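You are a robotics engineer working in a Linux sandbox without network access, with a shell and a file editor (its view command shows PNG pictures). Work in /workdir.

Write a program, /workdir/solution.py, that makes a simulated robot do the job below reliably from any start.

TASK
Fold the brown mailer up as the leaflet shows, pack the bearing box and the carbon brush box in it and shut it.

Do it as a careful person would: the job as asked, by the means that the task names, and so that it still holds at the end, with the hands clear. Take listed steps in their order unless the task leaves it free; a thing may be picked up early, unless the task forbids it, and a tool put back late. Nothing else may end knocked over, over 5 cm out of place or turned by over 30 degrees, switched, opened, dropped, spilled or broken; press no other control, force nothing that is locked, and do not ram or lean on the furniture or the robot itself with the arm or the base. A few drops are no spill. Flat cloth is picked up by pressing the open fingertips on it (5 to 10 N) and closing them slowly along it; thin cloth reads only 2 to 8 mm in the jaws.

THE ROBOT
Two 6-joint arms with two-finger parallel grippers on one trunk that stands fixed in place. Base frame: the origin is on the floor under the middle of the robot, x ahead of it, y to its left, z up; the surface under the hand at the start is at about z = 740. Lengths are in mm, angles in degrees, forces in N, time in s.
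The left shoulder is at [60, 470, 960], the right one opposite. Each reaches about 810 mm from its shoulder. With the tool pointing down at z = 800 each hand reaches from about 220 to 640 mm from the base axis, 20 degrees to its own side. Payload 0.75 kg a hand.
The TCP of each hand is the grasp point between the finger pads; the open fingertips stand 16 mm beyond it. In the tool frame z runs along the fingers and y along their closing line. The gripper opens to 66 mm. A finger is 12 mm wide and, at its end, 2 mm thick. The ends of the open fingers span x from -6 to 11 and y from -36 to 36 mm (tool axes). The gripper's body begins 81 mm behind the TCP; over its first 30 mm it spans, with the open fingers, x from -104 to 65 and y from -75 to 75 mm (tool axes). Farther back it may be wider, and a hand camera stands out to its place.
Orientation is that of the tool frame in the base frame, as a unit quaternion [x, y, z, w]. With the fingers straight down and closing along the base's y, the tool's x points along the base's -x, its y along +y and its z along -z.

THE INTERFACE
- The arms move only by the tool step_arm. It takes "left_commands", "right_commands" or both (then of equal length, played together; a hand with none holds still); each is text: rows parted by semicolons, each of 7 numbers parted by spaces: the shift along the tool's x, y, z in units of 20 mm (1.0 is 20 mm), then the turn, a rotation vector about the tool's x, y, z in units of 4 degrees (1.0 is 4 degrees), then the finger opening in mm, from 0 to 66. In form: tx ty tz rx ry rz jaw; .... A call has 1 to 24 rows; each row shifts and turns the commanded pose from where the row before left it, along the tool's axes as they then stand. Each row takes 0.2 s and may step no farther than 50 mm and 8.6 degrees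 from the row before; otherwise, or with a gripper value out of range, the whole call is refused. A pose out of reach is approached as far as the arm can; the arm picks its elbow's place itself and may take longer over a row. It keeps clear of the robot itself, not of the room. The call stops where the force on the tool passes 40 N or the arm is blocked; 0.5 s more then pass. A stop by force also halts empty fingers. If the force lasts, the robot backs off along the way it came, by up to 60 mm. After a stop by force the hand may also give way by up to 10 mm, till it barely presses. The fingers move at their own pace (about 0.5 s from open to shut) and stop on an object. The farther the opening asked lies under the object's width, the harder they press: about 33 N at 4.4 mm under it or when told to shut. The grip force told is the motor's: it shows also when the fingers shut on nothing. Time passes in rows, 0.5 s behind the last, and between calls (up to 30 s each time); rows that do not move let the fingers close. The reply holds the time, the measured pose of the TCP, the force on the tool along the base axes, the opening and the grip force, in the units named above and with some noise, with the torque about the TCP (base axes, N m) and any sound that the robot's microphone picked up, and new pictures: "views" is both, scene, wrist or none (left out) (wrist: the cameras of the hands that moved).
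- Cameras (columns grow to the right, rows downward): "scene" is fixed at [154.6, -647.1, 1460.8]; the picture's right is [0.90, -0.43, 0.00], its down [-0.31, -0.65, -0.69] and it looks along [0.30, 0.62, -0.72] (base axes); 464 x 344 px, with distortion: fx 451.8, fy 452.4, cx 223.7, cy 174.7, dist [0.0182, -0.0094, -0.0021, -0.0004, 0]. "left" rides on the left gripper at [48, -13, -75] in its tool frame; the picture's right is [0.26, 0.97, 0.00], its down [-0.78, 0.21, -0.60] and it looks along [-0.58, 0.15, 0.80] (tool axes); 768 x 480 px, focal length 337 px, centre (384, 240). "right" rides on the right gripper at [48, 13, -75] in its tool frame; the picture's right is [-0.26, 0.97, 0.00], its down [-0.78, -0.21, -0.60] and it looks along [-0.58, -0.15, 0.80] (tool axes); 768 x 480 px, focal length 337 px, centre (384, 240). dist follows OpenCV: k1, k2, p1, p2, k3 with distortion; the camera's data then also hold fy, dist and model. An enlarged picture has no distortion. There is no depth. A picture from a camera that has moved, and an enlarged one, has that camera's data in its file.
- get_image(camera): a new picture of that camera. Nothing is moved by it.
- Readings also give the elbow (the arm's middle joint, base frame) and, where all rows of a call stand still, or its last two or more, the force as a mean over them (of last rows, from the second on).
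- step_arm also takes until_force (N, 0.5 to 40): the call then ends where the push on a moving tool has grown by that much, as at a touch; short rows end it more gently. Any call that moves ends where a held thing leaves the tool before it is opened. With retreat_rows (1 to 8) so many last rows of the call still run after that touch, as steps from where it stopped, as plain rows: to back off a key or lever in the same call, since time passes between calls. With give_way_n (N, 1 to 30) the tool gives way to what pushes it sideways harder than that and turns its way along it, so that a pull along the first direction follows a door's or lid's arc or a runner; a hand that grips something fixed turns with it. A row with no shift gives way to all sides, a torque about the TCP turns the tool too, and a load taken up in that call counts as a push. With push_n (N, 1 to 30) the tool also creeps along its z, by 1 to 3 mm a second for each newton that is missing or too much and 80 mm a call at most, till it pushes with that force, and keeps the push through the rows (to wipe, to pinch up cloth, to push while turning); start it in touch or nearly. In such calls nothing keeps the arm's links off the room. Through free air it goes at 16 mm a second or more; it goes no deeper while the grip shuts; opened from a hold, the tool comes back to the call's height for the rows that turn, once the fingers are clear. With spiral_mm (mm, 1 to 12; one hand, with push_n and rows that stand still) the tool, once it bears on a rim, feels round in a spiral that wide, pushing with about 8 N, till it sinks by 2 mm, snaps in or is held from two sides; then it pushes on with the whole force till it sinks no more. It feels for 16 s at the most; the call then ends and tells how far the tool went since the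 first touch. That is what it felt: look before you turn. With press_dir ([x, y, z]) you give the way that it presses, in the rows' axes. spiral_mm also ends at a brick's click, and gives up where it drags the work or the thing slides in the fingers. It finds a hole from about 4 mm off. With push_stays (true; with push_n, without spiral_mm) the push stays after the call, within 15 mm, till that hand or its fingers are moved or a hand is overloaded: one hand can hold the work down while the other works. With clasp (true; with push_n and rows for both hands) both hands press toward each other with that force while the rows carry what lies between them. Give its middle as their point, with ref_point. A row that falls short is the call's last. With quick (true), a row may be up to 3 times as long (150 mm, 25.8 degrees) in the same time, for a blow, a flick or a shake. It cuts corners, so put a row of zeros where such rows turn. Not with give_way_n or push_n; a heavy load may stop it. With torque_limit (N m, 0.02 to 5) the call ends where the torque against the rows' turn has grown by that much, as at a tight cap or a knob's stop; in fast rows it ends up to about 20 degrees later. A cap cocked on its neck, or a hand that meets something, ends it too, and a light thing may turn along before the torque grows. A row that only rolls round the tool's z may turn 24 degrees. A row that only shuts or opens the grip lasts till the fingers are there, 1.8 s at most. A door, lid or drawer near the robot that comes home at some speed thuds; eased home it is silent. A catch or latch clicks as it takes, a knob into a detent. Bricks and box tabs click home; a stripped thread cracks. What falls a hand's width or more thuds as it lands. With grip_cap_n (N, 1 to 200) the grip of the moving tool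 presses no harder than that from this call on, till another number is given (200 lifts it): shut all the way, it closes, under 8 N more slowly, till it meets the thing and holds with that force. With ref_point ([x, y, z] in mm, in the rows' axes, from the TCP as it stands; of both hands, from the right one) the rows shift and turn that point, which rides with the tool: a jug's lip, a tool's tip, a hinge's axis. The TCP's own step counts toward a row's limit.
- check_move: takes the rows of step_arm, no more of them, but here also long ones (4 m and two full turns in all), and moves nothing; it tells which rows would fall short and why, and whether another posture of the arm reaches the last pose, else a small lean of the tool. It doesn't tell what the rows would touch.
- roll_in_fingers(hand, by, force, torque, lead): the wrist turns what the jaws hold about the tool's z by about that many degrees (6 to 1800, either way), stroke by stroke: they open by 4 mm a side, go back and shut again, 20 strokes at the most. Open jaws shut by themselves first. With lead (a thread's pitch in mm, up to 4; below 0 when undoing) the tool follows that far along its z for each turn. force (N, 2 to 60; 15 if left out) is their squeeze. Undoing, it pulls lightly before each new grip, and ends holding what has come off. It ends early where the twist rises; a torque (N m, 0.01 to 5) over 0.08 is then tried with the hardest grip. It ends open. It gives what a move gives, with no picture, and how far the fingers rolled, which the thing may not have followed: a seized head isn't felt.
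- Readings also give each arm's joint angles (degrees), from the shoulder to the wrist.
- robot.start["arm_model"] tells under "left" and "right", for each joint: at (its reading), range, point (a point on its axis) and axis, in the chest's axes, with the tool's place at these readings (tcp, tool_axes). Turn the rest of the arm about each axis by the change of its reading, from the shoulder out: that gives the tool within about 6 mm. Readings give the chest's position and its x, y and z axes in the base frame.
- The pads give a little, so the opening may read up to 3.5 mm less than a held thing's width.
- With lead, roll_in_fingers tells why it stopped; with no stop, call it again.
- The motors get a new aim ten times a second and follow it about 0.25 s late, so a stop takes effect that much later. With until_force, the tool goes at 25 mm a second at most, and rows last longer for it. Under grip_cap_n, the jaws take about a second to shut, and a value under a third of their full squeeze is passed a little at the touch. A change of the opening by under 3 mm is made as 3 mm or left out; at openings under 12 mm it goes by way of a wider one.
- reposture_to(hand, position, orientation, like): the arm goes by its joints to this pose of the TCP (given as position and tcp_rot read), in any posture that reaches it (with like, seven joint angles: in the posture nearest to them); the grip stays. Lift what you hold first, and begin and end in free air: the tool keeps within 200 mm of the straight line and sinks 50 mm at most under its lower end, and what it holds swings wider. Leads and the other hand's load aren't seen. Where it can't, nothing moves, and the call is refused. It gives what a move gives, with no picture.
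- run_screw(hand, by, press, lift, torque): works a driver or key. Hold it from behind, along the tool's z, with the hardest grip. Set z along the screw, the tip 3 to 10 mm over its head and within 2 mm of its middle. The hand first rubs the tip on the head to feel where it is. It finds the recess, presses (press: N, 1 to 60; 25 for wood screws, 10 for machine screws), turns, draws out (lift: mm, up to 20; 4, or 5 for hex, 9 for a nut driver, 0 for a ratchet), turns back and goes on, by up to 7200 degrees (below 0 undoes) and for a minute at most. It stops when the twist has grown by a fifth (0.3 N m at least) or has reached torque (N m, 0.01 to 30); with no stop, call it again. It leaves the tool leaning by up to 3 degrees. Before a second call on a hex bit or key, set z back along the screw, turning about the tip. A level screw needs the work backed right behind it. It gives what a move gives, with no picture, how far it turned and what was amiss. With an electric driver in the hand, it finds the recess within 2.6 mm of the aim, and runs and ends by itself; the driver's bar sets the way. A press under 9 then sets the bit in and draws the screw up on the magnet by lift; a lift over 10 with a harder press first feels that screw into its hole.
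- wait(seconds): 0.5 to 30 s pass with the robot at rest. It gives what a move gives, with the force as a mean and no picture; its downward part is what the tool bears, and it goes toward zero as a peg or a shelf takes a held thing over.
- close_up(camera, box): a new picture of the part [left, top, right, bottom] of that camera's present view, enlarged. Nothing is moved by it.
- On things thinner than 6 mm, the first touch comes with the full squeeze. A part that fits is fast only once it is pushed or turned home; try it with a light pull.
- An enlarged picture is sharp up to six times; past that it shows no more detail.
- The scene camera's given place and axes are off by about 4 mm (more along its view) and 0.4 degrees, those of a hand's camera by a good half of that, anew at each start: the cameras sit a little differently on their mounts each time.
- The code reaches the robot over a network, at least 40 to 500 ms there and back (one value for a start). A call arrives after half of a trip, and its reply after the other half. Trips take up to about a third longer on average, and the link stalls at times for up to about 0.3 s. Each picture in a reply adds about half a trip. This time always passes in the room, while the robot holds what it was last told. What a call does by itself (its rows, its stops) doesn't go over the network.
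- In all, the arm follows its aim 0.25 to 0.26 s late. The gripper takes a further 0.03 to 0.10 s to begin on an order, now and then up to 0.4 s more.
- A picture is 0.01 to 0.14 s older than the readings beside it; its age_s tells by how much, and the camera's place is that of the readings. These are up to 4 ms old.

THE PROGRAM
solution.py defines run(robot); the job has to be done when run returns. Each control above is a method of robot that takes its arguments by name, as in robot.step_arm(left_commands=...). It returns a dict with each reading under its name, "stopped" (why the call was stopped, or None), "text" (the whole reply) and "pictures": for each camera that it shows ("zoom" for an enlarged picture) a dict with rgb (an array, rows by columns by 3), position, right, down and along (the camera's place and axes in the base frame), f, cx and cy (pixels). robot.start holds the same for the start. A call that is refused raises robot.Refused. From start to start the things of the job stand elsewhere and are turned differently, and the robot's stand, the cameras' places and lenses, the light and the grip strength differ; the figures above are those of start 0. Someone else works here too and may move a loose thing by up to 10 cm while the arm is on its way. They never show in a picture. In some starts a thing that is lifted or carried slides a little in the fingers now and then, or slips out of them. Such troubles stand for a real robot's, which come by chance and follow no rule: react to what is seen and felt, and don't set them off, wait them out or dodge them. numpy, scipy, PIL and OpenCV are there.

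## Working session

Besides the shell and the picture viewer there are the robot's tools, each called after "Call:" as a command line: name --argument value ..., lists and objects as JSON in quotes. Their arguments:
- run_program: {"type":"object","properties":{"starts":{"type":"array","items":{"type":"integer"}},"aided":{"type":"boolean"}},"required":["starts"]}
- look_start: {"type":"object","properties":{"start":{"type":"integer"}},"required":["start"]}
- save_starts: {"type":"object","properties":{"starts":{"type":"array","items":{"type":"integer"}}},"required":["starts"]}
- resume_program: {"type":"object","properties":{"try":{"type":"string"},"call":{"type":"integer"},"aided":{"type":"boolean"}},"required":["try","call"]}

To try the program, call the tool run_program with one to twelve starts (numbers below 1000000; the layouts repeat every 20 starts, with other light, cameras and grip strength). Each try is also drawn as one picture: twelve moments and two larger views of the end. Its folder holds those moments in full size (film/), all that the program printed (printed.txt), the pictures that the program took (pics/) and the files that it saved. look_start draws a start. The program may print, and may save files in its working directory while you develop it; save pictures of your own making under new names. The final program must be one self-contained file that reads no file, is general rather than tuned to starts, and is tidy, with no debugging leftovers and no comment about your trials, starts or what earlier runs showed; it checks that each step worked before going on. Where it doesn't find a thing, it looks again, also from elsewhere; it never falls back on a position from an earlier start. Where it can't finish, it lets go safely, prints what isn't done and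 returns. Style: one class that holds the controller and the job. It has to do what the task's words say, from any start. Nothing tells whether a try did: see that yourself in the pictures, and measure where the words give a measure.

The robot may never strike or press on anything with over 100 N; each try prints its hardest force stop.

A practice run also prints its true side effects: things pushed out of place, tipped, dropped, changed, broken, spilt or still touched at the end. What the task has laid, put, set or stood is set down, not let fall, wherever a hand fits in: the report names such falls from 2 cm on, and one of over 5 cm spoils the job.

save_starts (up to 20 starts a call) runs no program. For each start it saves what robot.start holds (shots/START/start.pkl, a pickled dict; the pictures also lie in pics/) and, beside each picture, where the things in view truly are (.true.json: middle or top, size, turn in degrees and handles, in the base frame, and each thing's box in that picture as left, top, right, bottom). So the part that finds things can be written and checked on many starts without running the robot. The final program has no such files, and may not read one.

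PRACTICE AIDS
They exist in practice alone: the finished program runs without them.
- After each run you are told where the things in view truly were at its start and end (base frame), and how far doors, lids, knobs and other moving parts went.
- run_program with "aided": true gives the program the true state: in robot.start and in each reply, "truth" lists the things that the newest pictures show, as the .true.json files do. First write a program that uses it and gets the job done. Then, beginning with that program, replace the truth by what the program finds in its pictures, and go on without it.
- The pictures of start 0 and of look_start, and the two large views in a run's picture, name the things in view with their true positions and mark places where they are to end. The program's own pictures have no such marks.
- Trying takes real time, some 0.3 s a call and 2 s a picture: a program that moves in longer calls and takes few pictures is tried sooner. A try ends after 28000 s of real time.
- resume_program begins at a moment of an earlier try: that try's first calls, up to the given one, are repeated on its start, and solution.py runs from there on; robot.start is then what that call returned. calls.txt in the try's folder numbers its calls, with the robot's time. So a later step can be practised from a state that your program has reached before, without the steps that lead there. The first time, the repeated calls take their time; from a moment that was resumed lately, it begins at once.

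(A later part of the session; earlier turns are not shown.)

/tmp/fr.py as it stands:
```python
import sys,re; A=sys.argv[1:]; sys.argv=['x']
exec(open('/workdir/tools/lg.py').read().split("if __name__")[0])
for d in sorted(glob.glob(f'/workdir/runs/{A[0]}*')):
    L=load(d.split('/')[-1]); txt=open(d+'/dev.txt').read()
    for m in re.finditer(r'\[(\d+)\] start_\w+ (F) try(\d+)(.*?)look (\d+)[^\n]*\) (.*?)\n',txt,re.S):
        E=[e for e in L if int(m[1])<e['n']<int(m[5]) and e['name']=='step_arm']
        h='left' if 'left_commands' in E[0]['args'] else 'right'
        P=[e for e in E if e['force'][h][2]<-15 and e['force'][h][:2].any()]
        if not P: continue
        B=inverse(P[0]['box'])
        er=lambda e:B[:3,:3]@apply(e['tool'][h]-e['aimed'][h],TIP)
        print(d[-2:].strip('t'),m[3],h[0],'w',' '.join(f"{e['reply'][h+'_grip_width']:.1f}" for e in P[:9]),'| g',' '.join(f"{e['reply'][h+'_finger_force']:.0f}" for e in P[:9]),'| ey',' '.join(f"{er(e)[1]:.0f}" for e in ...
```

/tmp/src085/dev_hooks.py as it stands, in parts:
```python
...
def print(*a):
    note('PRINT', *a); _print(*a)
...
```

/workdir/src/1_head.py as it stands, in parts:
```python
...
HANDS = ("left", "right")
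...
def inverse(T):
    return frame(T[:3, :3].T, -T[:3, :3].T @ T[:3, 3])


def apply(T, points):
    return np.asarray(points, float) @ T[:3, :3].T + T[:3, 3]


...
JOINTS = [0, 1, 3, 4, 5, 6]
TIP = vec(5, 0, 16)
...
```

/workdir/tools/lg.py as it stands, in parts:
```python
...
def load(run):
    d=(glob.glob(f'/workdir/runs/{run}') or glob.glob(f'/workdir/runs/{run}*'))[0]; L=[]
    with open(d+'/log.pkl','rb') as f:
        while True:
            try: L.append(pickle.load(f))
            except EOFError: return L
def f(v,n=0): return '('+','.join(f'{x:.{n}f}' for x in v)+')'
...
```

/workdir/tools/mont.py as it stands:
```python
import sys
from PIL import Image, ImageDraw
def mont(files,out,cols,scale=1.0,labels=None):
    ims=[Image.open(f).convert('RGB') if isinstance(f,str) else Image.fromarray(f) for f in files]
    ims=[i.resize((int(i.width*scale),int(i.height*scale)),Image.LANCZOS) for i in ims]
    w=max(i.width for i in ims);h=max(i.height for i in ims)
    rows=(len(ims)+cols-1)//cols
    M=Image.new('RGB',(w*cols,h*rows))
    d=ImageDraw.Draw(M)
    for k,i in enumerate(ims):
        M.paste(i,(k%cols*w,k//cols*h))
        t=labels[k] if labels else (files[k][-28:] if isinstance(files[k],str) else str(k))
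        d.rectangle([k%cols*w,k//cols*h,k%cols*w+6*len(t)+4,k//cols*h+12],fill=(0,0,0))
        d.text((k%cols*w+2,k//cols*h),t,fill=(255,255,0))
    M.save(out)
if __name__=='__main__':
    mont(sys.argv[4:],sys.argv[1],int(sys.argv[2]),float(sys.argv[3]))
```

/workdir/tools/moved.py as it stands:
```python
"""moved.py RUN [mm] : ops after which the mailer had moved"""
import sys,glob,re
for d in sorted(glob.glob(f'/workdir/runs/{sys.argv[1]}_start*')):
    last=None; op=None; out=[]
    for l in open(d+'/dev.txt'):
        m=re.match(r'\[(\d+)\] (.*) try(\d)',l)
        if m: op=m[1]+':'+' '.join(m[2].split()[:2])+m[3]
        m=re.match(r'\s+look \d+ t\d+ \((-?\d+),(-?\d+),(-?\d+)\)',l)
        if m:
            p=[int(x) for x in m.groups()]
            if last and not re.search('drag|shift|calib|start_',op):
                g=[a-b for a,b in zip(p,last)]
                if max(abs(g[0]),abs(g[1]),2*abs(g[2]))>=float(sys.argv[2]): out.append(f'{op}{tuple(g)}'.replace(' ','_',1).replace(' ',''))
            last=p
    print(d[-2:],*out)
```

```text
truly, parts that move: brown mailer right back ear turns from 90 (shut) to 0 (open) degrees: 0 at the start, -28.4 to 158 on the way, 89.5 at the end; brown mailer right outer wall turns from 90 (shut) to 0 (open) degrees: -0 at the start, -0.2 to 90.6 on the way, 89.5 at the end; brown mailer right wall top turns from 90 (shut) to 0 (open) degrees: 0 at the start, 0 to 98.1 on the way, 91.2 at the end; brown mailer right inner wall turns from 90 (shut) to 0 (open) degrees: 0 at the start, 0 to 108.6 on the way, 88.3 at the end; brown mailer left front ear turns from 90 (shut) to 0 (open) degrees: -0 at the start, -46.7 to 155.9 on the way, 89.5 at the end; brown mailer left outer wall turns from 90 (shut) to 0 (open) degrees: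 -0 at the start, -4.1 to 91 on the way, 89.6 at the end; brown mailer left wall top turns from 90 (shut) to 0 (open) degrees: 0 at the start, -8.1 to 97.6 on the way, 81.1 at the end; brown mailer right lid wing turns from 90 (shut) to 0 (open) degrees: 0 at the start, -12.9 to 156.6 on the way, 88.4 at the end
Trouble: the bearing box isn't in the fingers
Trouble: the mailer can't be made out
Trouble: the mailer can't be made out
Stopped, as the mailer is lost from sight. Not done: shutting the lid.

start 54: the program ran to its end; ended at 1570 s after 918 calls; force stops 0; side effects: none; picture: runs/086_start54/film.png
truly, at the start (base frame, mm): brown mailer middle [346.0, -102.0, 741.0], turned -85.0 degrees; bearing box middle [364.0, 146.0, 749.0], turned -176.0 degrees; brown mailer inside top [350.0, -102.0, 743.0], turned -85.0 degrees; carbon brush box middle [430.0, -388.0, 748.0], turned -22.0 degrees; brown mailer right inner wall middle [363.0, -284.0, 741.0], turned to 0.0 degrees (shut 90.0, open 0.0); brown mailer right wall top middle [360.0, -254.0, 741.0], turned to 0.0 degrees (shut 90.0, open 0.0); brown mailer right outer wall middle [357.0, -223.0, 741.0], turned to -0.0 degrees (shut 90.0, open 0.0); brown mailer right back ear middle [439.0, -209.0, 741.0], turned to 0.0 degrees (shut 90.0, open 0.0); brown mailer left front ear middle [253.0, 4.0, 741.0], turned to -0.0 degrees (shut 90.0, open 0.0); brown mailer left outer wall middle [335.0, 18.0, 741.0], turned to -0.0 degrees (shut 90.0, open 0.0); brown mailer left wall top middle [332.0, 49.0, 741.0], turned to 0.0 degrees (shut 90.0, open 0.0); brown mailer left inner wall middle [329.0, 79.0, 741.0], turned to 0.0 degrees (shut 90.0, open 0.0); brown mailer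 right front ear middle [274.0, -224.0, 741.0], turned to -0.0 degrees (shut 90.0, open 0.0); brown mailer right lid wing middle [522.0, -189.0, 741.0], turned to 0.0 degrees (shut 90.0, open 0.0); brown mailer front wall middle [263.0, -110.0, 741.0], turned to 0.0 degrees (shut 90.0, open 0.0); brown mailer left back ear middle [418.0, 19.0, 741.0], turned to 0.0 degrees (shut 90.0, open 0.0)
truly, at the end (base frame, mm): brown mailer left wall top middle [439.0, 202.0, 797.0], turned to 78.0 degrees (shut 90.0, open 0.0); brown mailer left lid wing middle [439.0, 194.0, 774.0], turned to 88.9 degrees (shut 90.0, open 0.0); brown mailer left inner wall middle [439.0, 198.0, 771.0], turned to 101.1 degrees (shut 90.0, open 0.0); brown mailer lid middle [430.0, 112.0, 794.0], turned to 91.3 degrees (shut 90.0, open 0.0); brown mailer left outer wall middle [440.0, 205.0, 769.0], turned to 89.6 degrees (shut 90.0, open 0.0); brown mailer front wall middle [373.0, 118.0, 769.0], turned to 89.3 degrees (shut 90.0, open 0.0); brown mailer tuck flap middle [376.0, 118.0, 768.0], turned to 88.3 degrees (shut 90.0, open 0.0); folded work shorts middle [412.0, 387.0, 764.0], turned -89.0 degrees; brown mailer back wall middle [485.0, 106.0, 769.0], turned to 91.1 degrees (shut 90.0, open 0.0); brown mailer right wall top middle [419.0, 22.0, 796.0], turned to 91.0 degrees (shut 90.0, open 0.0); brown mailer right lid wing middle [420.0, 30.0, 774.0], turned to 88.0 degrees (shut 90.0, open 0.0); folded work shorts middle [403.0, 382.0, 748.0], turned -91.0 degrees; brown mailer right inner wall middle [419.0, 26.0, 769.0], turned to 89.1 degrees (shut 90.0, open 0.0); brown mailer right outer wall middle [419.0, 19.0, 769.0], turned to 89.5 degrees (shut 90.0, open 0.0); green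 plug middle [348.0, -568.0, 770.0], turned -90.0 degrees; black plug middle [310.0, -568.0, 770.0], turned -90.0 degrees
truly, parts that move: brown mailer right inner wall turns from 90 (shut) to 0 (open) degrees: 0 at the start, -0.1 to 106.4 on the way, 89.1 at the end; brown mailer right wall top turns from 90 (shut) to 0 (open) degrees: 0 at the start, 0 to 98.2 on the way, 91 at the end; brown mailer right outer wall turns from 90 (shut) to 0 (open) degrees: -0 at the start, -2.4 to 90.7 on the way, 89.5 at the end; brown mailer right back ear turns from 90 (shut) to 0 (open) degrees: 0 at the start, -34 to 160.4 on the way, 89.5 at the end; brown mailer left front ear turns from 90 (shut) to 0 (open) degrees: -0 at the start, -42.4 to 154.4 on the way, 89.5 at the end; brown mailer left outer wall turns from 90 (shut) to 0 (open) degrees: -0 at the start, -0.1 to 90.6 on the way, 89.6 at the end; brown mailer left wall top turns from 90 (shut) to 0 (open) degrees: 0 at the start, 0 to 97.9 on the way, 78 at the end; brown mailer left inner wall turns from 90 (shut) to 0 (open) degrees: 0 at the start, 0 to 114.3 on the way, 101.1 at the end
The mailer is folded, packed and shut.
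```

```bash
cd /workdir; python3 tools/moved.py 086 7; for n in 47 51; do echo == $n; tail -n 24 runs/086_start$n/dev.txt | cut -c1-200; done; for n in 41 54; do echo == $n; tail -n 12 runs/086_start$n/dev.txt | cut -c1-200; done
```

```text
41
43
47
48
50
51
53
54 880:shut_L0(42,126,-7)
55
57
58 994:wing_left0(-17,-3,9) 1047:wing_left1(-17,0,9) 1193:wing_left2(-17,-55,5) 1344:shut_L0(-7,-13,-1) 1382:shut_L1(-7,16,-8)
59
== 47
[304] start_side right ri try3
  look 331 t421 (353,15,-91) off(0.3,-0.1,-0.2) li16/20 ri1/-0
[331] start_side right ri try4
  look 358 t456 (354,20,-91) off(0.3,0.2,0.5) li16/20 ri1/0
[358] start_side right ri try5
  look 386 t492 (356,25,-92) off(-0.1,0.8,-0.1) li16/20 ri0/-0
[386] drag try6
  look 406 t519 (352,9,-90) off(0.4,0.0,-0.3) li16/20
[406] start_side right ri try6
  look 434 t555 (353,12,-90) off(0.1,0.6,0.4) li15/20 ri1/0
[434] start_side right ri try7
  look 461 t591 (355,20,-91) off(-0.2,0.2,-0.1) li15/20 ri1/0
[461] start_side right ri try8
  look 490 t628 (355,24,-91) off(0.2,0.4,-0.3) li15/20 ri1/-0
[490] drag try9
  look 508 t653 (351,10,-90) off(0.6,0.8,-0.0) li15/20
[508] start_side right ri try9
  look 537 t690 (352,15,-90) off(0.7,0.0,-0.4) li15/20 ri1/-0
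[537] start_side right ri try10
  look 566 t727 (353,20,-90) off(0.5,0.2,0.5) li15/20 ri1/0
[566] start_side right ri try11
  look 594 t764 (354,24,-90) off(0.1,-0.1,0.3) li15/20 ri0/0
PRINT Stopped, as bending the right inner didn't work. Not done: starting the creases, raising the front and back walls, turning the ears in, rolling the side walls over, packing the two boxes, shutti
cpu 15 time 764.1 calls 594
== 51
[90] make_room bearing box try0
   bearing box (464,252,28) off (-2.7,-2.4,0.2) age 0
  look 98 t148 (354,-28,-72) off(-0.1,0.1,0.0)
[98] make_room carbon brush box try0
   carbon brush box (449,-285,130) off (-2.4,0.7,-0.3) age 0
  look 126 t197 (354,-28,-72) off(-0.1,-0.1,0.1)
[126] make_room carbon brush box try1
   carbon brush box (360,-300,90) off (-2.0,0.4,-0.4) age 0
  look 134 t209 (354,-28,-72) off(0.0,0.1,-0.1)
[134] drag try0
  look 152 t241 (354,-12,-90) off(-0.1,0.5,-0.1)
[152] start_back B try0
  look 185 t294 (349,-10,-91) off(0.5,0.5,-0.0) B17/?
[185] start_side left li try0
  look 221 t351 (350,-9,-92) off(0.1,0.1,-0.8) li18/20
[221] start_side right ri try0
  look 255 t407 (351,-6,-92) off(-0.5,-2.1,-0.4) ROCKED ri22/22
[255] drag try0
  look 273 t439 (389,-30,-103) off(0.2,0.6,-0.3)
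[273] start_front F try0
PRINT Trouble: the mailer can't be made out
PRINT Trouble: the mailer can't be made out
PRINT Stopped, as the mailer is lost from sight. Not done: raising the front and back walls, turning the ears in, rolling the side walls over, packing the two boxes, shutting the lid.
cpu 18 time 543.8 calls 336
== 41
  look 964 t1365 (382,-1,-88) off(-0.8,-0.6,0.0) T64/66 lt98/94
[964] wing right rw try0
  look 995 t1416 (382,-1,-88) off(-0.3,-0.1,-0.1) lt97/93 rw85/88
[995] wing left lw try0
  look 1027 t1471 (382,-1,-88) off(-0.5,0.2,-0.0) lt98/93 lw94/90
[1027] shut L T try0
   1048  stopped in row 4 (right hand): the held thing left the tool; the commanded pose is now the measured one
REFUSED reposture_to (77,-10,0,128,-69,36,-93) it found no way there; nothing moved
PRINT Trouble: the mailer can't be made out
PRINT Trouble: the mailer can't be made out
PRINT Stopped, as the mailer is lost from sight. Not done: shutting the lid.
cpu 30 time 1588.1 calls 1096
== 54
[779] tuck T try0
   799  stopped in row 8 (right hand): the held thing left the tool; the commanded pose is now the measured one
  look 815 t1369 (382,-16,-89) off(-0.5,0.6,-0.1) T63/65 lt97/92 rt98/91
[815] wing right rw try0
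  look 846 t1428 (382,-16,-89) off(-0.3,0.5,-0.2) lt97/92 rt97/91 rw88/88
[846] wing left lw try0
  look 880 t1492 (383,-16,-89) off(0.0,0.1,-0.1) lt97/92 lw88/86 rt97/91
[880] shut L T try0
REFUSED reposture_to (17,-11,0,142,-84,-53,-131) it found no way there; nothing moved
  look 917 t1570 (425,110,-96) off(0.7,0.9,-0.7) L88/91 T86/88 lt97/78 li89/101 rt97/91
PRINT The mailer is folded, packed and shut.
cpu 23 time 1569.8 calls 917
```

```bash
cd /workdir; sed -n '/tuck T try0/,$p' runs/086_start58/dev.txt | cut -c1-200; grep -c start_ runs/086_start*/dev.txt; grep -B3 -A3 "40 N" runs/086_start{48,50}/dev.txt | cut -c1-170 | grep -v PRINT
```

```text
[927] tuck T try0
   947  stopped in row 3 (right hand): the held thing left the tool; the commanded pose is now the measured one
  look 962 t1418 (382,7,-85) off(0.4,-1.4,-0.4) T63/65 lt97/93
[962] wing right rw try0
  look 994 t1474 (382,7,-85) off(0.1,-2.0,-0.6) lt97/93 rw82/89
[994] wing left lw try0
  look 1027 t1529 (365,4,-76) off(-0.6,-1.5,-0.8) L7/? T56/51 lt97/93 lw32/32 rw82/89
[1027] shift try1
  look 1047 t1558 (388,-13,-85) off(-0.6,-0.9,-0.9) lt97/93 rw82/88
[1047] wing left lw try1
  look 1079 t1614 (371,-13,-76) off(-1.7,-1.4,-0.6) lt97/93 lw32/32 rw82/88
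[1079] shift try2
  look 1099 t1641 (393,-19,-84) off(-0.3,-1.6,-0.8) lt97/92 rw82/88
[1099] shift try2
  look 1123 t1672 (388,-16,-87) off(-0.0,-2.3,-0.7) lt97/92 rt93/89 rw82/88
[1123] shift try2
  look 1147 t1703 (392,-21,-85) off(-0.7,-1.9,-0.6) lt97/92 rt93/89 rw82/88
[1147] shift try2
  look 1169 t1733 (394,-25,-84) off(-0.6,-1.6,-0.8) lt97/92 rt93/89 rw82/88
[1169] shift try2
  look 1193 t1764 (392,-20,-85) off(-0.4,-1.2,-0.3) lt97/92 rt93/89 rw82/88
[1193] wing left lw try2
  look 1226 t1821 (375,-75,-80) off(-0.5,-2.1,-0.9) lw138/32 rt93/88 rw82/88
[1226] shift try0
  look 1250 t1854 (397,-31,-84) off(-0.7,-2.0,-0.9) lt97/92 lw138/32 rt93/88 rw82/88
[1250] shift try0
  look 1272 t1884 (397,-35,-88) off(-0.0,-2.4,-0.4) lt97/91 lw138/32 rt93/88 rw81/88
[1272] shift try0
  look 1296 t1915 (400,-31,-82) off(0.7,-1.4,-0.7) lt97/91 lw138/32 rt93/88 rw81/88
[1296] shift try0
  look 1320 t1947 (394,-26,-85) off(-0.6,-1.8,-1.0) lt97/91 lw138/32 rt93/88 rw81/88
[1320] shift try0
  look 1344 t1978 (387,-42,-89) off(0.9,-1.9,-1.1) lw139/32 rt93/88 rw80/88
[1344] shut L T try0
  look 1382 t2043 (380,-55,-90) off(0.5,-2.5,-0.8) L75/? T96/? lt97/93 lw139/-38 rt93/88 rw80/89
[1382] shut L T try1
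  look 1419 t2104 (373,-39,-98) off(0.7,-1.1,-0.7) L85/? T89/? lw139/-30 rt93/88 rw80/89
PRINT The mailer is folded, packed and shut.
cpu 34 time 2104.4 calls 1419
runs/086_start41/dev.txt:8
runs/086_start43/dev.txt:4
runs/086_start47/dev.txt:14
runs/086_start48/dev.txt:8
runs/086_start50/dev.txt:4
runs/086_start51/dev.txt:4
runs/086_start53/dev.txt:6
runs/086_start54/dev.txt:6
runs/086_start55/dev.txt:5
runs/086_start57/dev.txt:4
runs/086_start58/dev.txt:9
runs/086_start59/dev.txt:4
runs/086_start48/dev.txt-[311] start_front F try0
runs/086_start48/dev.txt-  look 340 t514 (392,32,-79) off(0.5,0.4,0.1) F4/?
runs/086_start48/dev.txt-[340] start_front F try1
runs/086_start48/dev.txt:   357  stopped in row 2 (left hand): the force on the tool passed its limit at 40 N (the readings are from after the stop); the commanded pose i
runs/086_start48/dev.txt-  look 365 t552 (400,34,-80) off(0.4,-0.2,-0.6) F6/?
runs/086_start48/dev.txt-[365] drag try2
runs/086_start48/dev.txt-  look 382 t579 (392,31,-78) off(-0.3,-0.6,-0.2)
--
runs/086_start48/dev.txt-[426] start_front F try3
runs/086_start48/dev.txt-  look 452 t690 (394,31,-78) off(-0.6,-0.2,-0.3) F10/?
runs/086_start48/dev.txt-[452] start_front F try4
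runs/086_start48/dev.txt:   466  stopped in row 2 (left hand): the force on the tool passed its limit at 40 N (the readings are from after the stop); the commanded pose i
runs/086_start48/dev.txt-  look 474 t723 (398,32,-79) off(0.2,-0.5,0.2) F12/?
runs/086_start48/dev.txt-[474] drag try0
runs/086_start48/dev.txt-  look 494 t754 (390,30,-78) off(0.5,-0.2,-0.2)
--
runs/086_start50/dev.txt-[437] ears left lfe lbe try0
runs/086_start50/dev.txt-  look 478 t684 (384,-15,-90) off(0.5,0.9,-0.3) lfe88/88 lbe96/89
runs/086_start50/dev.txt-[478] ears right rfe rbe try0
runs/086_start50/dev.txt:   511  stopped in row 4 (left hand): the force on the tool passed its limit at 40 N (the readings are from after the stop); the commanded pose i
runs/086_start50/dev.txt-  look 526 t766 (385,-12,-87) off(0.8,1.5,-0.3) rfe88/90 rbe89/88
runs/086_start50/dev.txt-[526] side_wall left lo lt li try0
runs/086_start50/dev.txt-   557 click, click 
```

```bash
cd /workdir; cat > tools/jl.py <<'E'
"""jl.py RUNFOLDER a b : joints per call"""
import sys; A=sys.argv[1:]
exec(open('/workdir/tools/lg.py').read().split("if __name__")[0])
for e in load(A[0]):
    if int(A[1])<=e['n']<=int(A[2]) and e['name'] in('reposture_to','step_arm'):
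        hs=[h for h in HANDS if h+'_commands' in e['args'] or e['args'].get('hand')==h]; B=inverse(e['box'])
        print(e['n'],f"{e['reply']['time_s']:.0f}",e['name'][:4],*[h[0]+f(np.array(e['reply'][h+'_joint angles'])[JOINTS])+' goal'+f(e['goal'][h])+' tip'+f(apply(B@e['tool'][h],TIP))+' F'+f(e['reply'][h+'_force']) for h in hs],(e['reply'].get('stopped') or '')[:40],e['reply'].get('heard') or '')
E
python3 tools/jl.py 086_start51 296 316; echo; python3 tools/jl.py 086_start41 1052 1068; echo;  python3 tools/jl.py 086_start54 903 917
```

```text
296 476 step r(44,52,71,30,83,135) goal(44,52,71,30,83,135) tip(61,-69,22) F(-9,-3,20)  
297 478 step r(43,54,68,32,87,134) goal(43,54,68,32,86,134) tip(61,-67,23) F(-8,-2,21)  
298 480 step r(42,57,65,34,90,134) goal(42,57,66,34,90,134) tip(60,-65,25) F(-9,-4,21)  
299 482 step r(42,56,65,34,90,134) goal(42,57,66,34,90,134) tip(60,-66,25) F(-0,-1,3)  
300 483 step r(42,56,65,34,91,135) goal(42,56,66,34,91,134) tip(56,-66,34) F(3,3,-2)  
301 485 step r(42,52,67,35,93,136) goal(42,52,67,34,93,136) tip(60,-70,63) F(4,4,-2)  
302 487 step r(50,33,79,18,80,148) goal(50,33,79,18,80,147) tip(59,-77,123) F(3,4,-1)  
303 489 repo r(4,-13,144,90,62,50) goal(4,-13,144,90,62,50) tip(232,4,267) F(3,0,-1)  
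304 491 step r(4,-13,144,90,62,50) goal(4,-13,144,90,62,50) tip(232,5,266) F(3,-0,-2)  
309 498 repo l(73,-11,130,-77,30,-93) goal(74,-11,130,-77,30,-93) tip(-102,-139,268) F(0,1,-1)  
312 502 repo l(19,-10,141,-78,-49,-136) goal(19,-10,141,-78,-49,-136) tip(-213,-94,264) F(1,-1,2)  
313 506 repo r(78,-7,125,-66,45,-92) goal(78,-7,125,-66,45,-93) tip(103,-92,262) F(0,-3,-0)  
316 512 repo r(4,-13,144,90,62,50) goal(4,-13,144,90,62,50) tip(231,4,267) F(5,1,-2)  

1052 1511 step r(59,36,85,5,45,-37) goal(59,36,85,6,45,-37) tip(8,-55,61) F(-1,-5,3)  
1053 1512 step r(58,39,82,11,49,-41) goal(58,39,82,12,49,-41) tip(8,-55,54) F(-4,-6,9)  
1055 1520 step r(58,37,81,11,51,-40) goal(58,37,81,11,50,-40) tip(7,-54,71) F(-1,-1,-2)  
1056 1522 step r(58,32,76,10,62,-38) goal(58,31,76,10,61,-38) tip(3,-57,145) F(0,-0,-2)  
1057 1524 step l(35,30,110,76,40,-27) goal(35,29,110,76,40,-27) tip(-89,-0,67) F(-1,-1,-4)  
1058 1526 step l(29,14,114,60,47,-11) goal(29,14,114,61,48,-12) tip(-137,-1,153) F(3,-2,-4)  
1059 1528 repo l(11,-11,143,95,60,49) goal(11,-12,143,96,60,49) tip(-229,-30,264) F(4,-1,-3)  
1060 1529 step l(11,-12,143,96,60,49) goal(11,-12,143,96,60,49) tip(-229,-30,266) F(3,0,-3)  
1061 1530 repo r(58,28,68,9,73,-36) goal(58,28,68,9,73,-36) tip(3,-59,218) F(-0,0,-2)  
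1062 1533 repo r(13,-12,143,96,56,50) goal(13,-12,143,96,56,50) tip(226,-47,267) F(3,1,-1)  
1063 1534 step r(13,-12,143,97,56,50) goal(13,-12,143,96,56,50) tip(226,-47,267) F(3,2,-0)  
1068 1541 repo l(74,-10,127,-69,39,-96) goal(74,-10,128,-70,39,-95) tip(-106,-100,269) F(1,-1,2)  

904 1543 step r(55,35,85,13,48,-42) goal(55,35,85,13,48,-42) tip(7,-54,71) F(0,-1,-2)  
905 1546 step r(55,28,80,11,59,-39) goal(55,29,80,11,59,-39) tip(7,-56,145) F(-0,0,-3)  
906 1548 step l(38,31,107,72,35,-24) goal(38,31,107,71,35,-23) tip(-86,-0,72) F(1,-1,-3)  
907 1550 step l(32,16,111,57,43,-10) goal(32,16,111,57,43,-10) tip(-138,-1,155) F(2,-2,-4)  
908 1556 step l(23,-1,130,-30,-16,-84) goal(17,-11,142,-84,-53,-131) tip(-285,121,238) F(2,-1,-0)  
909 1559 step l(17,-11,142,-84,-53,-131) goal(17,-11,142,-84,-53,-131) tip(-228,-34,268) F(3,-2,0)  
910 1561 step l(17,-11,142,-84,-53,-131) goal(17,-11,142,-84,-53,-131) tip(-228,-36,269) F(3,-2,-1)  
911 1562 repo r(55,25,72,10,70,-37) goal(55,25,72,11,71,-37) tip(6,-56,216) F(-1,-1,-1)  
912 1565 repo r(8,-12,143,94,58,50) goal(7,-12,143,94,59,50) tip(226,-45,265) F(4,1,-1)  
913 1567 step r(8,-12,143,94,58,50) goal(7,-12,143,94,59,50) tip(227,-45,265) F(-0,0,0)  
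```

View /workdir/runs/086_start51/film.png

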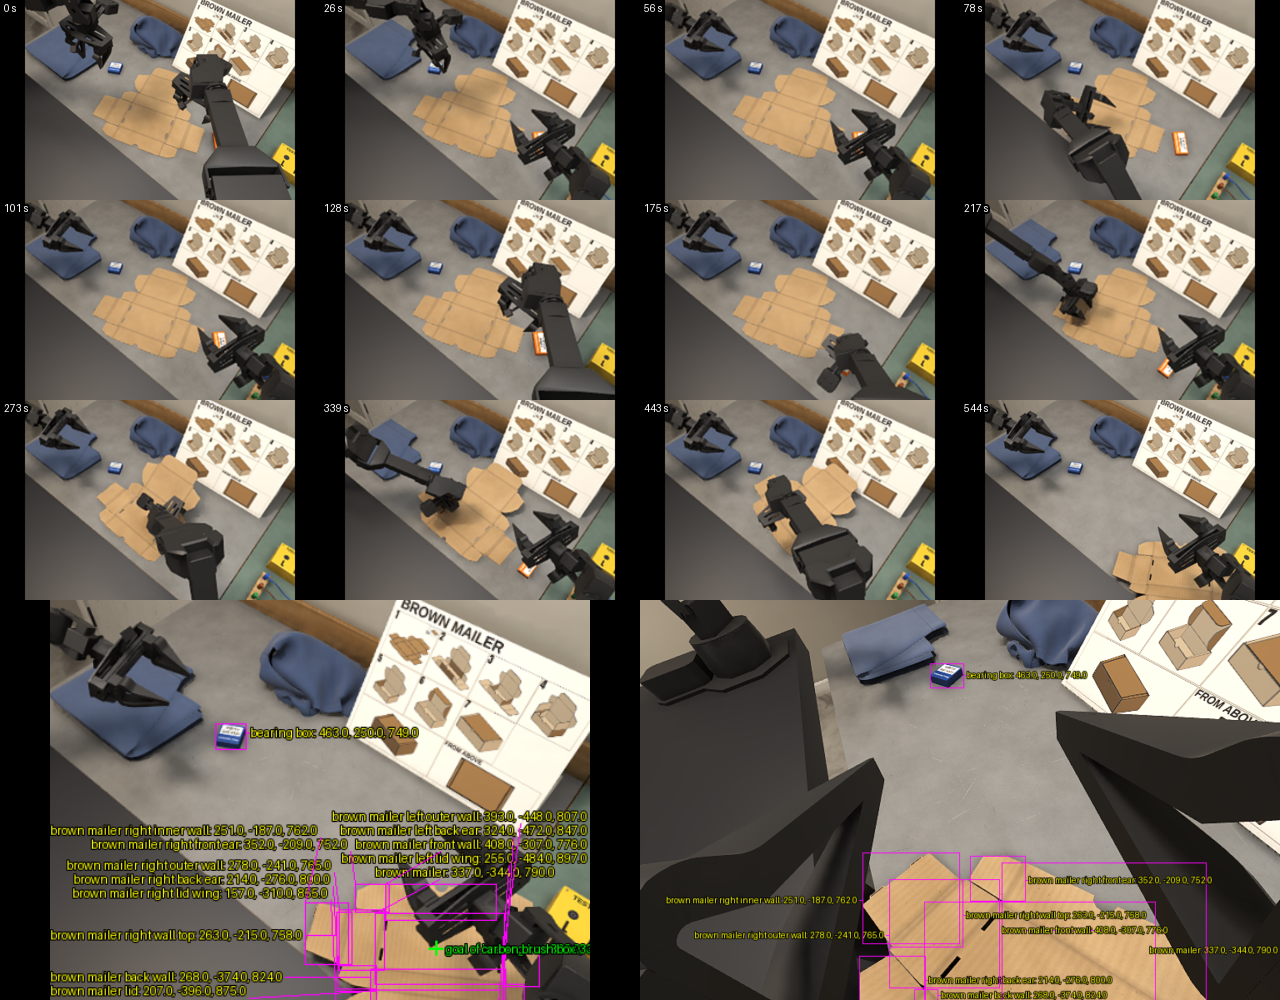

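```bash
cd /workdir; python3 tools/lg.py 086_start51 281 305 | cut -c1-120; python3 /tmp/fr.py 086 | cut -c1-190; ls runs/086_start51/my | tail -24 | grep jpg | tr '\n' ' '
```

```text
281 453 step r(60,-82,3) e(0.0,-5.7,0.2) F(6,-5,6) p(0,0,-4) j64/66.1 g0  
282 454 step r(60,-80,2) e(-0.2,-9.7,-0.2) F(5,-7,7) p(0,0,-4) j64/66.1 g0  
283 456 step r(60,-80,1) e(0.1,-2.1,-0.1) F(3,-1,5) p(0,0,-4) j64/65.8 g0  
284 457 step r(60,-79,2) e(0.4,-1.8,-0.4) F(-6,3,22) p(0,0,-22) j64/66.1 g1  
285 459 step r(61,-77,2) e(0.6,0.0,-0.3) F(-0,-7,17) p(-0,8,-26) j54/64.4 g8  
286 461 step r(61,-77,4) e(0.6,0.2,-0.5) F(2,-6,17) p(-0,8,-34) j55/64.1 g8  
287 462 step r(61,-77,6) e(0.8,0.0,-0.3) F(2,-6,17) p(-0,8,-40) j55/63.8 g9  
288 464 step r(61,-76,8) e(0.8,0.1,-0.0) F(3,-6,19) p(-0,8,-40) j55/63.8 g9  
289 465 step r(61,-76,10) e(0.7,0.2,-0.0) F(3,-6,18) p(-0,8,-40) j54/63.3 g9  
290 467 step r(60,-75,12) e(0.5,0.3,0.2) F(3,-8,18) p(-0,8,-40) j54/63.0 g9  
291 468 step r(61,-74,14) e(0.6,0.3,0.1) F(3,-7,19) p(-0,8,-40) j57/62.7 g8  
292 470 step r(61,-74,15) e(0.6,-0.0,0.2) F(5,-8,20) p(-0,8,-40) j56/62.2 g7  
293 471 step r(60,-72,17) e(0.5,0.2,0.4) F(4,-8,19) p(-0,8,-40) j56/61.9 g5  
294 473 step r(61,-71,19) e(0.7,0.3,0.4) F(4,-8,20) p(-0,8,-40) j55/61.0 g9  
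295 475 step r(61,-70,20) e(0.8,0.2,0.6) F(5,-9,20) p(-0,8,-40) j55/60.5 g7  
296 476 step r(61,-69,22) e(0.6,0.3,0.7) F(5,-8,20) p(-0,8,-40) j54/59.9 g5  
297 478 step r(61,-67,23) e(0.7,0.4,0.9) F(4,-8,21) p(-0,8,-40) j54/59.1 g7  
298 480 step r(60,-65,25) e(0.5,0.6,0.9) F(6,-8,21) p(-0,8,-40) j53/58.5 g5  
299 482 step r(60,-66,25) e(-0.5,0.4,1.4) F(1,0,3) p(0,0,-8) j62/61.9 g0  
300 483 step r(56,-66,34) e(-3.6,0.1,1.9) F(-3,3,-2) p(0,0,0) j62/62.4 g0  
301 485 step r(60,-70,63) e(-0.4,-1.9,-0.6) F(-5,4,-2) p(0,0,0) j59/58.5 g0  
302 487 step r(59,-77,123) e(-1.1,-0.7,-1.1) F(-4,2,-1) p(0,0,0) j62/61.6 g0  
303 489 repo r(232,4,267) e(-0.4,-0.4,0.6) F(-1,2,-1) p(0,0,0) j62/61.6 g0  
304 491 step r(232,5,266) e(0.3,0.2,0.2) F(-0,3,-2) p(0,0,0) j66/65.5 g0  
41 0 l w 64.7 64.5 64.3 64.0 63.7 58.4 | g 7 10 12 11 10 10 | ey 4 5 4 4 4 2 | Fy -8 -4 -5 -5 -5 -8 F3
41 1 l w 65.2 65.0 64.8 64.0 63.0 59.6 59.4 59.1 58.8 | g 8 12 15 12 13 11 5 4 3 | ey 4 4 4 3 3 3 2 2 2 | Fy -9 -7 -6 -5 -6 -6 F24
43 0 r w 63.6 63.6 63.3 63.0 62.7 62.4 61.9 61.6 61.3 | g 7 10 12 12 11 10 9 8 7 | ey 1 2 2 2 2 1 1 1 1 | Fy -9 -7 -6 -5 -5 -5 F22
48 0 l w 65.2 65.0 64.8 64.4 64.0 63.6 55.7 | g 8 8 11 10 10 10 0 | ey 3 3 3 3 3 3 3 | Fy -9 -6 -4 -6 -5 -6 F4
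48 1 l w 65.2 64.8 64.4 64.2 61.9 56.2 | g 9 13 14 13 13 5 | ey 3 3 3 3 2 0 | Fy -8 -6 -4 -4 -7 -7 F6
48 2 l w 65.5 65.2 65.0 64.6 64.2 63.8 56.2 | g 6 8 8 8 8 8 0 | ey 2 3 3 3 3 3 3 | Fy -8 -6 -5 -5 -6 -6 F9
48 3 l w 65.4 64.8 64.2 63.8 63.5 62.9 56.4 | g 6 8 10 10 11 10 0 | ey 1 2 2 2 2 2 3 | Fy -8 -6 -4 -6 -5 -6 F10
48 4 l w 63.5 63.1 62.5 58.1 | g 8 12 13 11 | ey 2 2 2 -0 | Fy -8 -8 -7 -7 F12
50 0 r w 65.2 65.0 64.8 64.4 64.2 63.8 63.4 63.0 62.4 | g 7 9 9 9 10 10 9 7 6 | ey 2 2 2 2 2 2 2 2 2 | Fy -7 -5 -6 -6 -6 -5 F14
53 0 r w 65.5 65.1 64.8 64.4 64.0 63.7 63.3 63.0 62.6 | g 7 9 10 10 10 10 8 7 6 | ey 1 2 1 2 2 2 2 2 2 | Fy -7 -6 -5 -6 -5 -6 F12
54 0 r w 64.8 64.6 64.4 64.3 63.8 63.6 63.1 62.7 62.2 | g 5 9 10 10 11 11 10 9 8 | ey 1 2 1 1 1 1 1 1 1 | Fy -9 -7 -6 -7 -7 -7 F23
55 0 r w 65.1 64.8 64.8 64.5 64.2 63.6 63.3 63.0 62.4 | g 7 10 11 12 10 12 9 8 7 | ey 2 2 2 2 3 2 2 2 2 | Fy -9 -6 -6 -5 -6 -6 F24
57 0 l w 65.2 64.8 64.8 64.4 64.1 63.7 63.4 63.0 62.6 | g 7 9 9 9 9 10 9 7 6 | ey 1 1 1 1 1 1 1 1 1 | Fy -8 -6 -7 -7 -6 -7 F24
58 0 l w 64.7 64.7 64.4 64.1 63.8 63.3 54.6 | g 5 9 11 10 11 10 0 | ey 2 2 2 2 2 2 3 | Fy -9 -7 -6 -7 -7 -6 F4
58 1 l w 63.8 63.6 63.3 62.7 60.8 57.7 | g 8 11 14 12 12 9 | ey 4 4 4 4 3 2 | Fy -9 -6 -5 -5 -6 -7 F5
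58 2 l w 64.1 63.8 63.6 63.3 63.0 62.7 56.6 | g 7 7 8 8 8 8 0 | ey 2 2 2 2 2 2 4 | Fy -9 -6 -5 -5 -7 -5 F8
58 3 l w 63.0 62.7 62.4 62.2 61.9 61.3 54.0 | g 6 8 11 10 11 11 0 | ey 1 1 1 1 1 1 2 | Fy -9 -7 -6 -6 -6 -7 F11
58 4 l w 64.7 64.1 63.8 61.3 59.1 57.4 | g 9 10 13 13 10 10 | ey 1 1 1 0 -0 -1 | Fy -8 -8 -7 -8 -8 -9 F10
58 5 l w 64.4 64.1 63.6 63.3 62.7 62.2 56.0 | g 8 7 8 7 8 8 0 | ey 2 2 2 2 2 2 1 | Fy -8 -6 -6 -6 -7 -7 F13
59 0 r w 63.3 63.1 62.9 62.7 62.4 62.0 61.7 61.3 61.0 | g 6 9 10 10 10 10 9 7 6 | ey 2 2 2 2 2 2 2 2 2 | Fy -10 -8 -5 -5 -6 -6 F23
0306_left.jpg 0308_right.jpg 0311_left.jpg 0315_right.jpg 0318_left.jpg 0320_right.jpg 0322_left.jpg 0324_right.jpg 0327_left.jpg 0331_right.jpg 0334_left.jpg 0336_right.jpg 
```

```bash
cd /workdir; ls runs/086_start51/film | head -20; python3 tools/mont.py view/m.png 2 0.6 runs/086_start51/my/0306_left.jpg runs/086_start51/my/0308_right.jpg runs/086_start51/my/0311_left.jpg runs/086_start51/my/0315_right.jpg
```

```text
00_0s.png
01_26s.png
02_56s.png
03_78s.png
04_101s.png
05_128s.png
06_175s.png
07_217s.png
08_273s.png
09_339s.png
10_443s.png
11_544s.png
```

View /workdir/view/m.png

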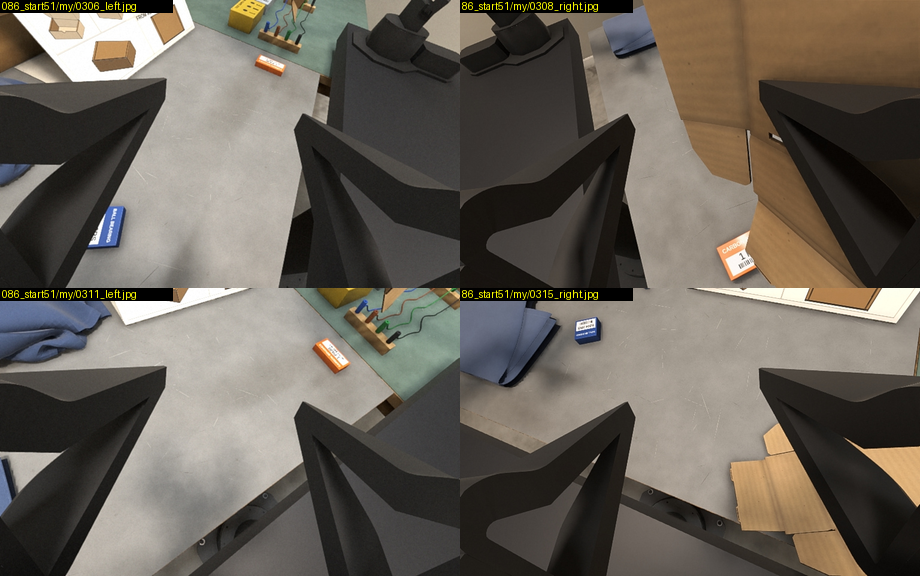

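```bash
cd /workdir; cat > /tmp/sh.py <<'E'
import sys,re; A=sys.argv[1:]; sys.argv=['x']
exec(open('/workdir/tools/lg.py').read().split("if __name__")[0])
for r in A:
  for d in sorted(glob.glob(f'/workdir/runs/{r}*')):
    L=load(d.split('/')[-1]); txt=open(d+'/dev.txt').read()
    for m in re.finditer(r'\[(\d+)\] shut L T try(\d+)(.*?)(look (\d+)[^\n]*\) (.*?)\n|$)',txt,re.S):
        E=[e for e in L if int(m[1])<e['n']<int(m[1])+45 and e['force']['left'][2]<-5]
        if not E: continue
        B=inverse(E[0]['box']); p=lambda e:f(apply(B@e['tool']['left'],TIP),1); F=lambda e:f(B[:3,:3]@e['reply']['left_force'])
        pre=[e for e in L if e['n']==E[0]['n']-1][0]
        k=max(i for i,e in enumerate(E) if 'left_commands' in e['args'] and i<4)
        print(d[-10:-8],d[-2:],p(pre),p(E[k]),F(E[k]),p(E[len(E)//2]),p(E[-1]),F(E[-1]),'p',f(E[-1]['force']['left'][2:]),re.findall(r'l[ti]\d+/\d+',m[6] or ''))
E
python3 /tmp/sh.py 085 086
```

```text
85 40 (-88.2,1.6,59.0) (-91.0,2.4,57.6) (3,4,18) (-91.1,0.9,57.5) (-91.8,0.6,57.6) (3,1,17) p (-16) ['lt99/91']
85 41 (-86.8,0.1,59.4) (-87.7,0.4,59.3) (3,4,20) (-88.3,-0.4,59.1) (-89.0,-0.6,59.2) (3,2,19) p (-17) ['lt99/88', 'li86/91']
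85 42 (-87.6,-0.7,59.3) (-89.2,-1.3,57.1) (4,4,15) (-89.8,-2.3,57.3) (-90.2,-2.7,57.4) (1,1,15) p (-14) ['lt98/86', 'li87/94']
85 44 (-87.5,1.8,60.3) (-89.1,1.4,58.1) (4,4,15) (-90.2,0.7,58.0) (-90.6,0.2,58.1) (2,1,16) p (-14) ['lt98/90']
85 45 (-88.2,0.4,58.8) (-90.7,1.5,57.5) (3,4,17) (-91.6,-0.7,57.5) (-92.0,-0.8,57.6) (2,1,17) p (-16) ['lt99/90']
85 46 (-88.3,-0.3,59.1) (-90.2,-0.3,57.2) (3,2,17) (-90.8,-0.8,57.3) (-91.3,-0.9,57.3) (2,0,17) p (-16) ['lt99/90']
85 49 (-87.1,1.2,60.5) (-88.5,0.3,58.0) (2,4,15) (-88.7,-0.4,57.9) (-89.0,-0.7,57.8) (2,2,16) p (-14) ['lt96/89']
85 52 (-90.5,-1.9,58.7) (-90.9,-1.5,58.3) (3,3,17) (-91.8,-1.7,58.2) (-92.2,-1.9,58.1) (3,0,17) p (-14) ['lt98/93']
85 54 (-86.7,-0.2,59.5) (-88.0,-0.4,58.1) (6,4,16) (-89.1,-2.1,57.8) (-89.6,-2.3,57.8) (2,2,16) p (-17) ['lt97/91']
85 56 (-86.8,1.0,59.2) (-88.9,0.8,57.7) (4,3,18) (-89.5,-0.7,57.4) (-90.1,-0.9,57.5) (3,2,18) p (-17) ['lt98/89']
86 41 (-87.2,-1.2,59.7) (-87.8,-1.5,58.6) (3,3,19) (-88.3,-1.7,58.6) (-89.2,-1.4,58.0) (-0,-1,21) p (-16) []
86 43 (-87.8,2.4,60.6) (-89.8,1.7,58.0) (5,4,16) (-90.4,0.3,58.0) (-91.1,0.0,58.0) (1,1,16) p (-14) ['lt98/93']
86 48 (-88.8,0.9,59.6) (-89.3,0.4,57.9) (4,3,15) (-89.9,-0.5,58.1) (-90.3,-0.8,58.1) (1,-1,15) p (-14) ['lt98/93']
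86 50 (-86.6,0.8,61.3) (-89.4,0.0,58.3) (4,4,17) (-89.4,-0.8,58.0) (-89.9,-1.1,57.9) (1,1,21) p (-20) ['lt95/89']
86 53 (-88.9,-1.7,58.5) (-88.8,-1.4,58.0) (4,3,16) (-89.6,-2.0,58.1) (-90.0,-2.3,58.0) (2,1,17) p (-14) ['lt100/93']
86 54 (-86.8,-0.4,60.3) (-89.0,-0.8,57.9) (5,5,17) (-89.7,-3.0,57.0) (-90.3,-3.1,57.0) (3,1,18) p (-19) ['lt97/78', 'li89/101']
86 55 (-88.1,1.5,59.1) (-88.6,2.3,58.5) (5,4,17) (-89.2,1.2,58.6) (-89.9,0.8,58.5) (1,2,16) p (-14) ['lt98/86', 'li86/93']
86 57 (-88.4,2.3,60.4) (-90.7,1.1,57.7) (3,4,17) (-92.1,0.6,57.7) (-92.6,0.4,57.7) (1,1,17) p (-16) []
86 58 (-86.8,1.5,59.9) (-89.6,1.4,58.2) (4,5,16) (-89.6,-1.3,57.8) (-89.8,-1.4,57.9) (3,1,17) p (-17) ['lt97/93']
86 58 (-87.4,-2.2,61.2) (-87.8,-4.7,58.8) (-0,-5,12) (-88.0,-3.3,59.0) (-88.5,-3.4,58.5) (-1,-2,5) p (-15) []
86 59 (-87.7,0.0,59.9) (-89.4,-0.5,58.3) (5,4,15) (-90.1,-1.4,58.3) (-90.7,-1.5,58.2) (2,-0,16) p (-14) ['lt99/93']
```

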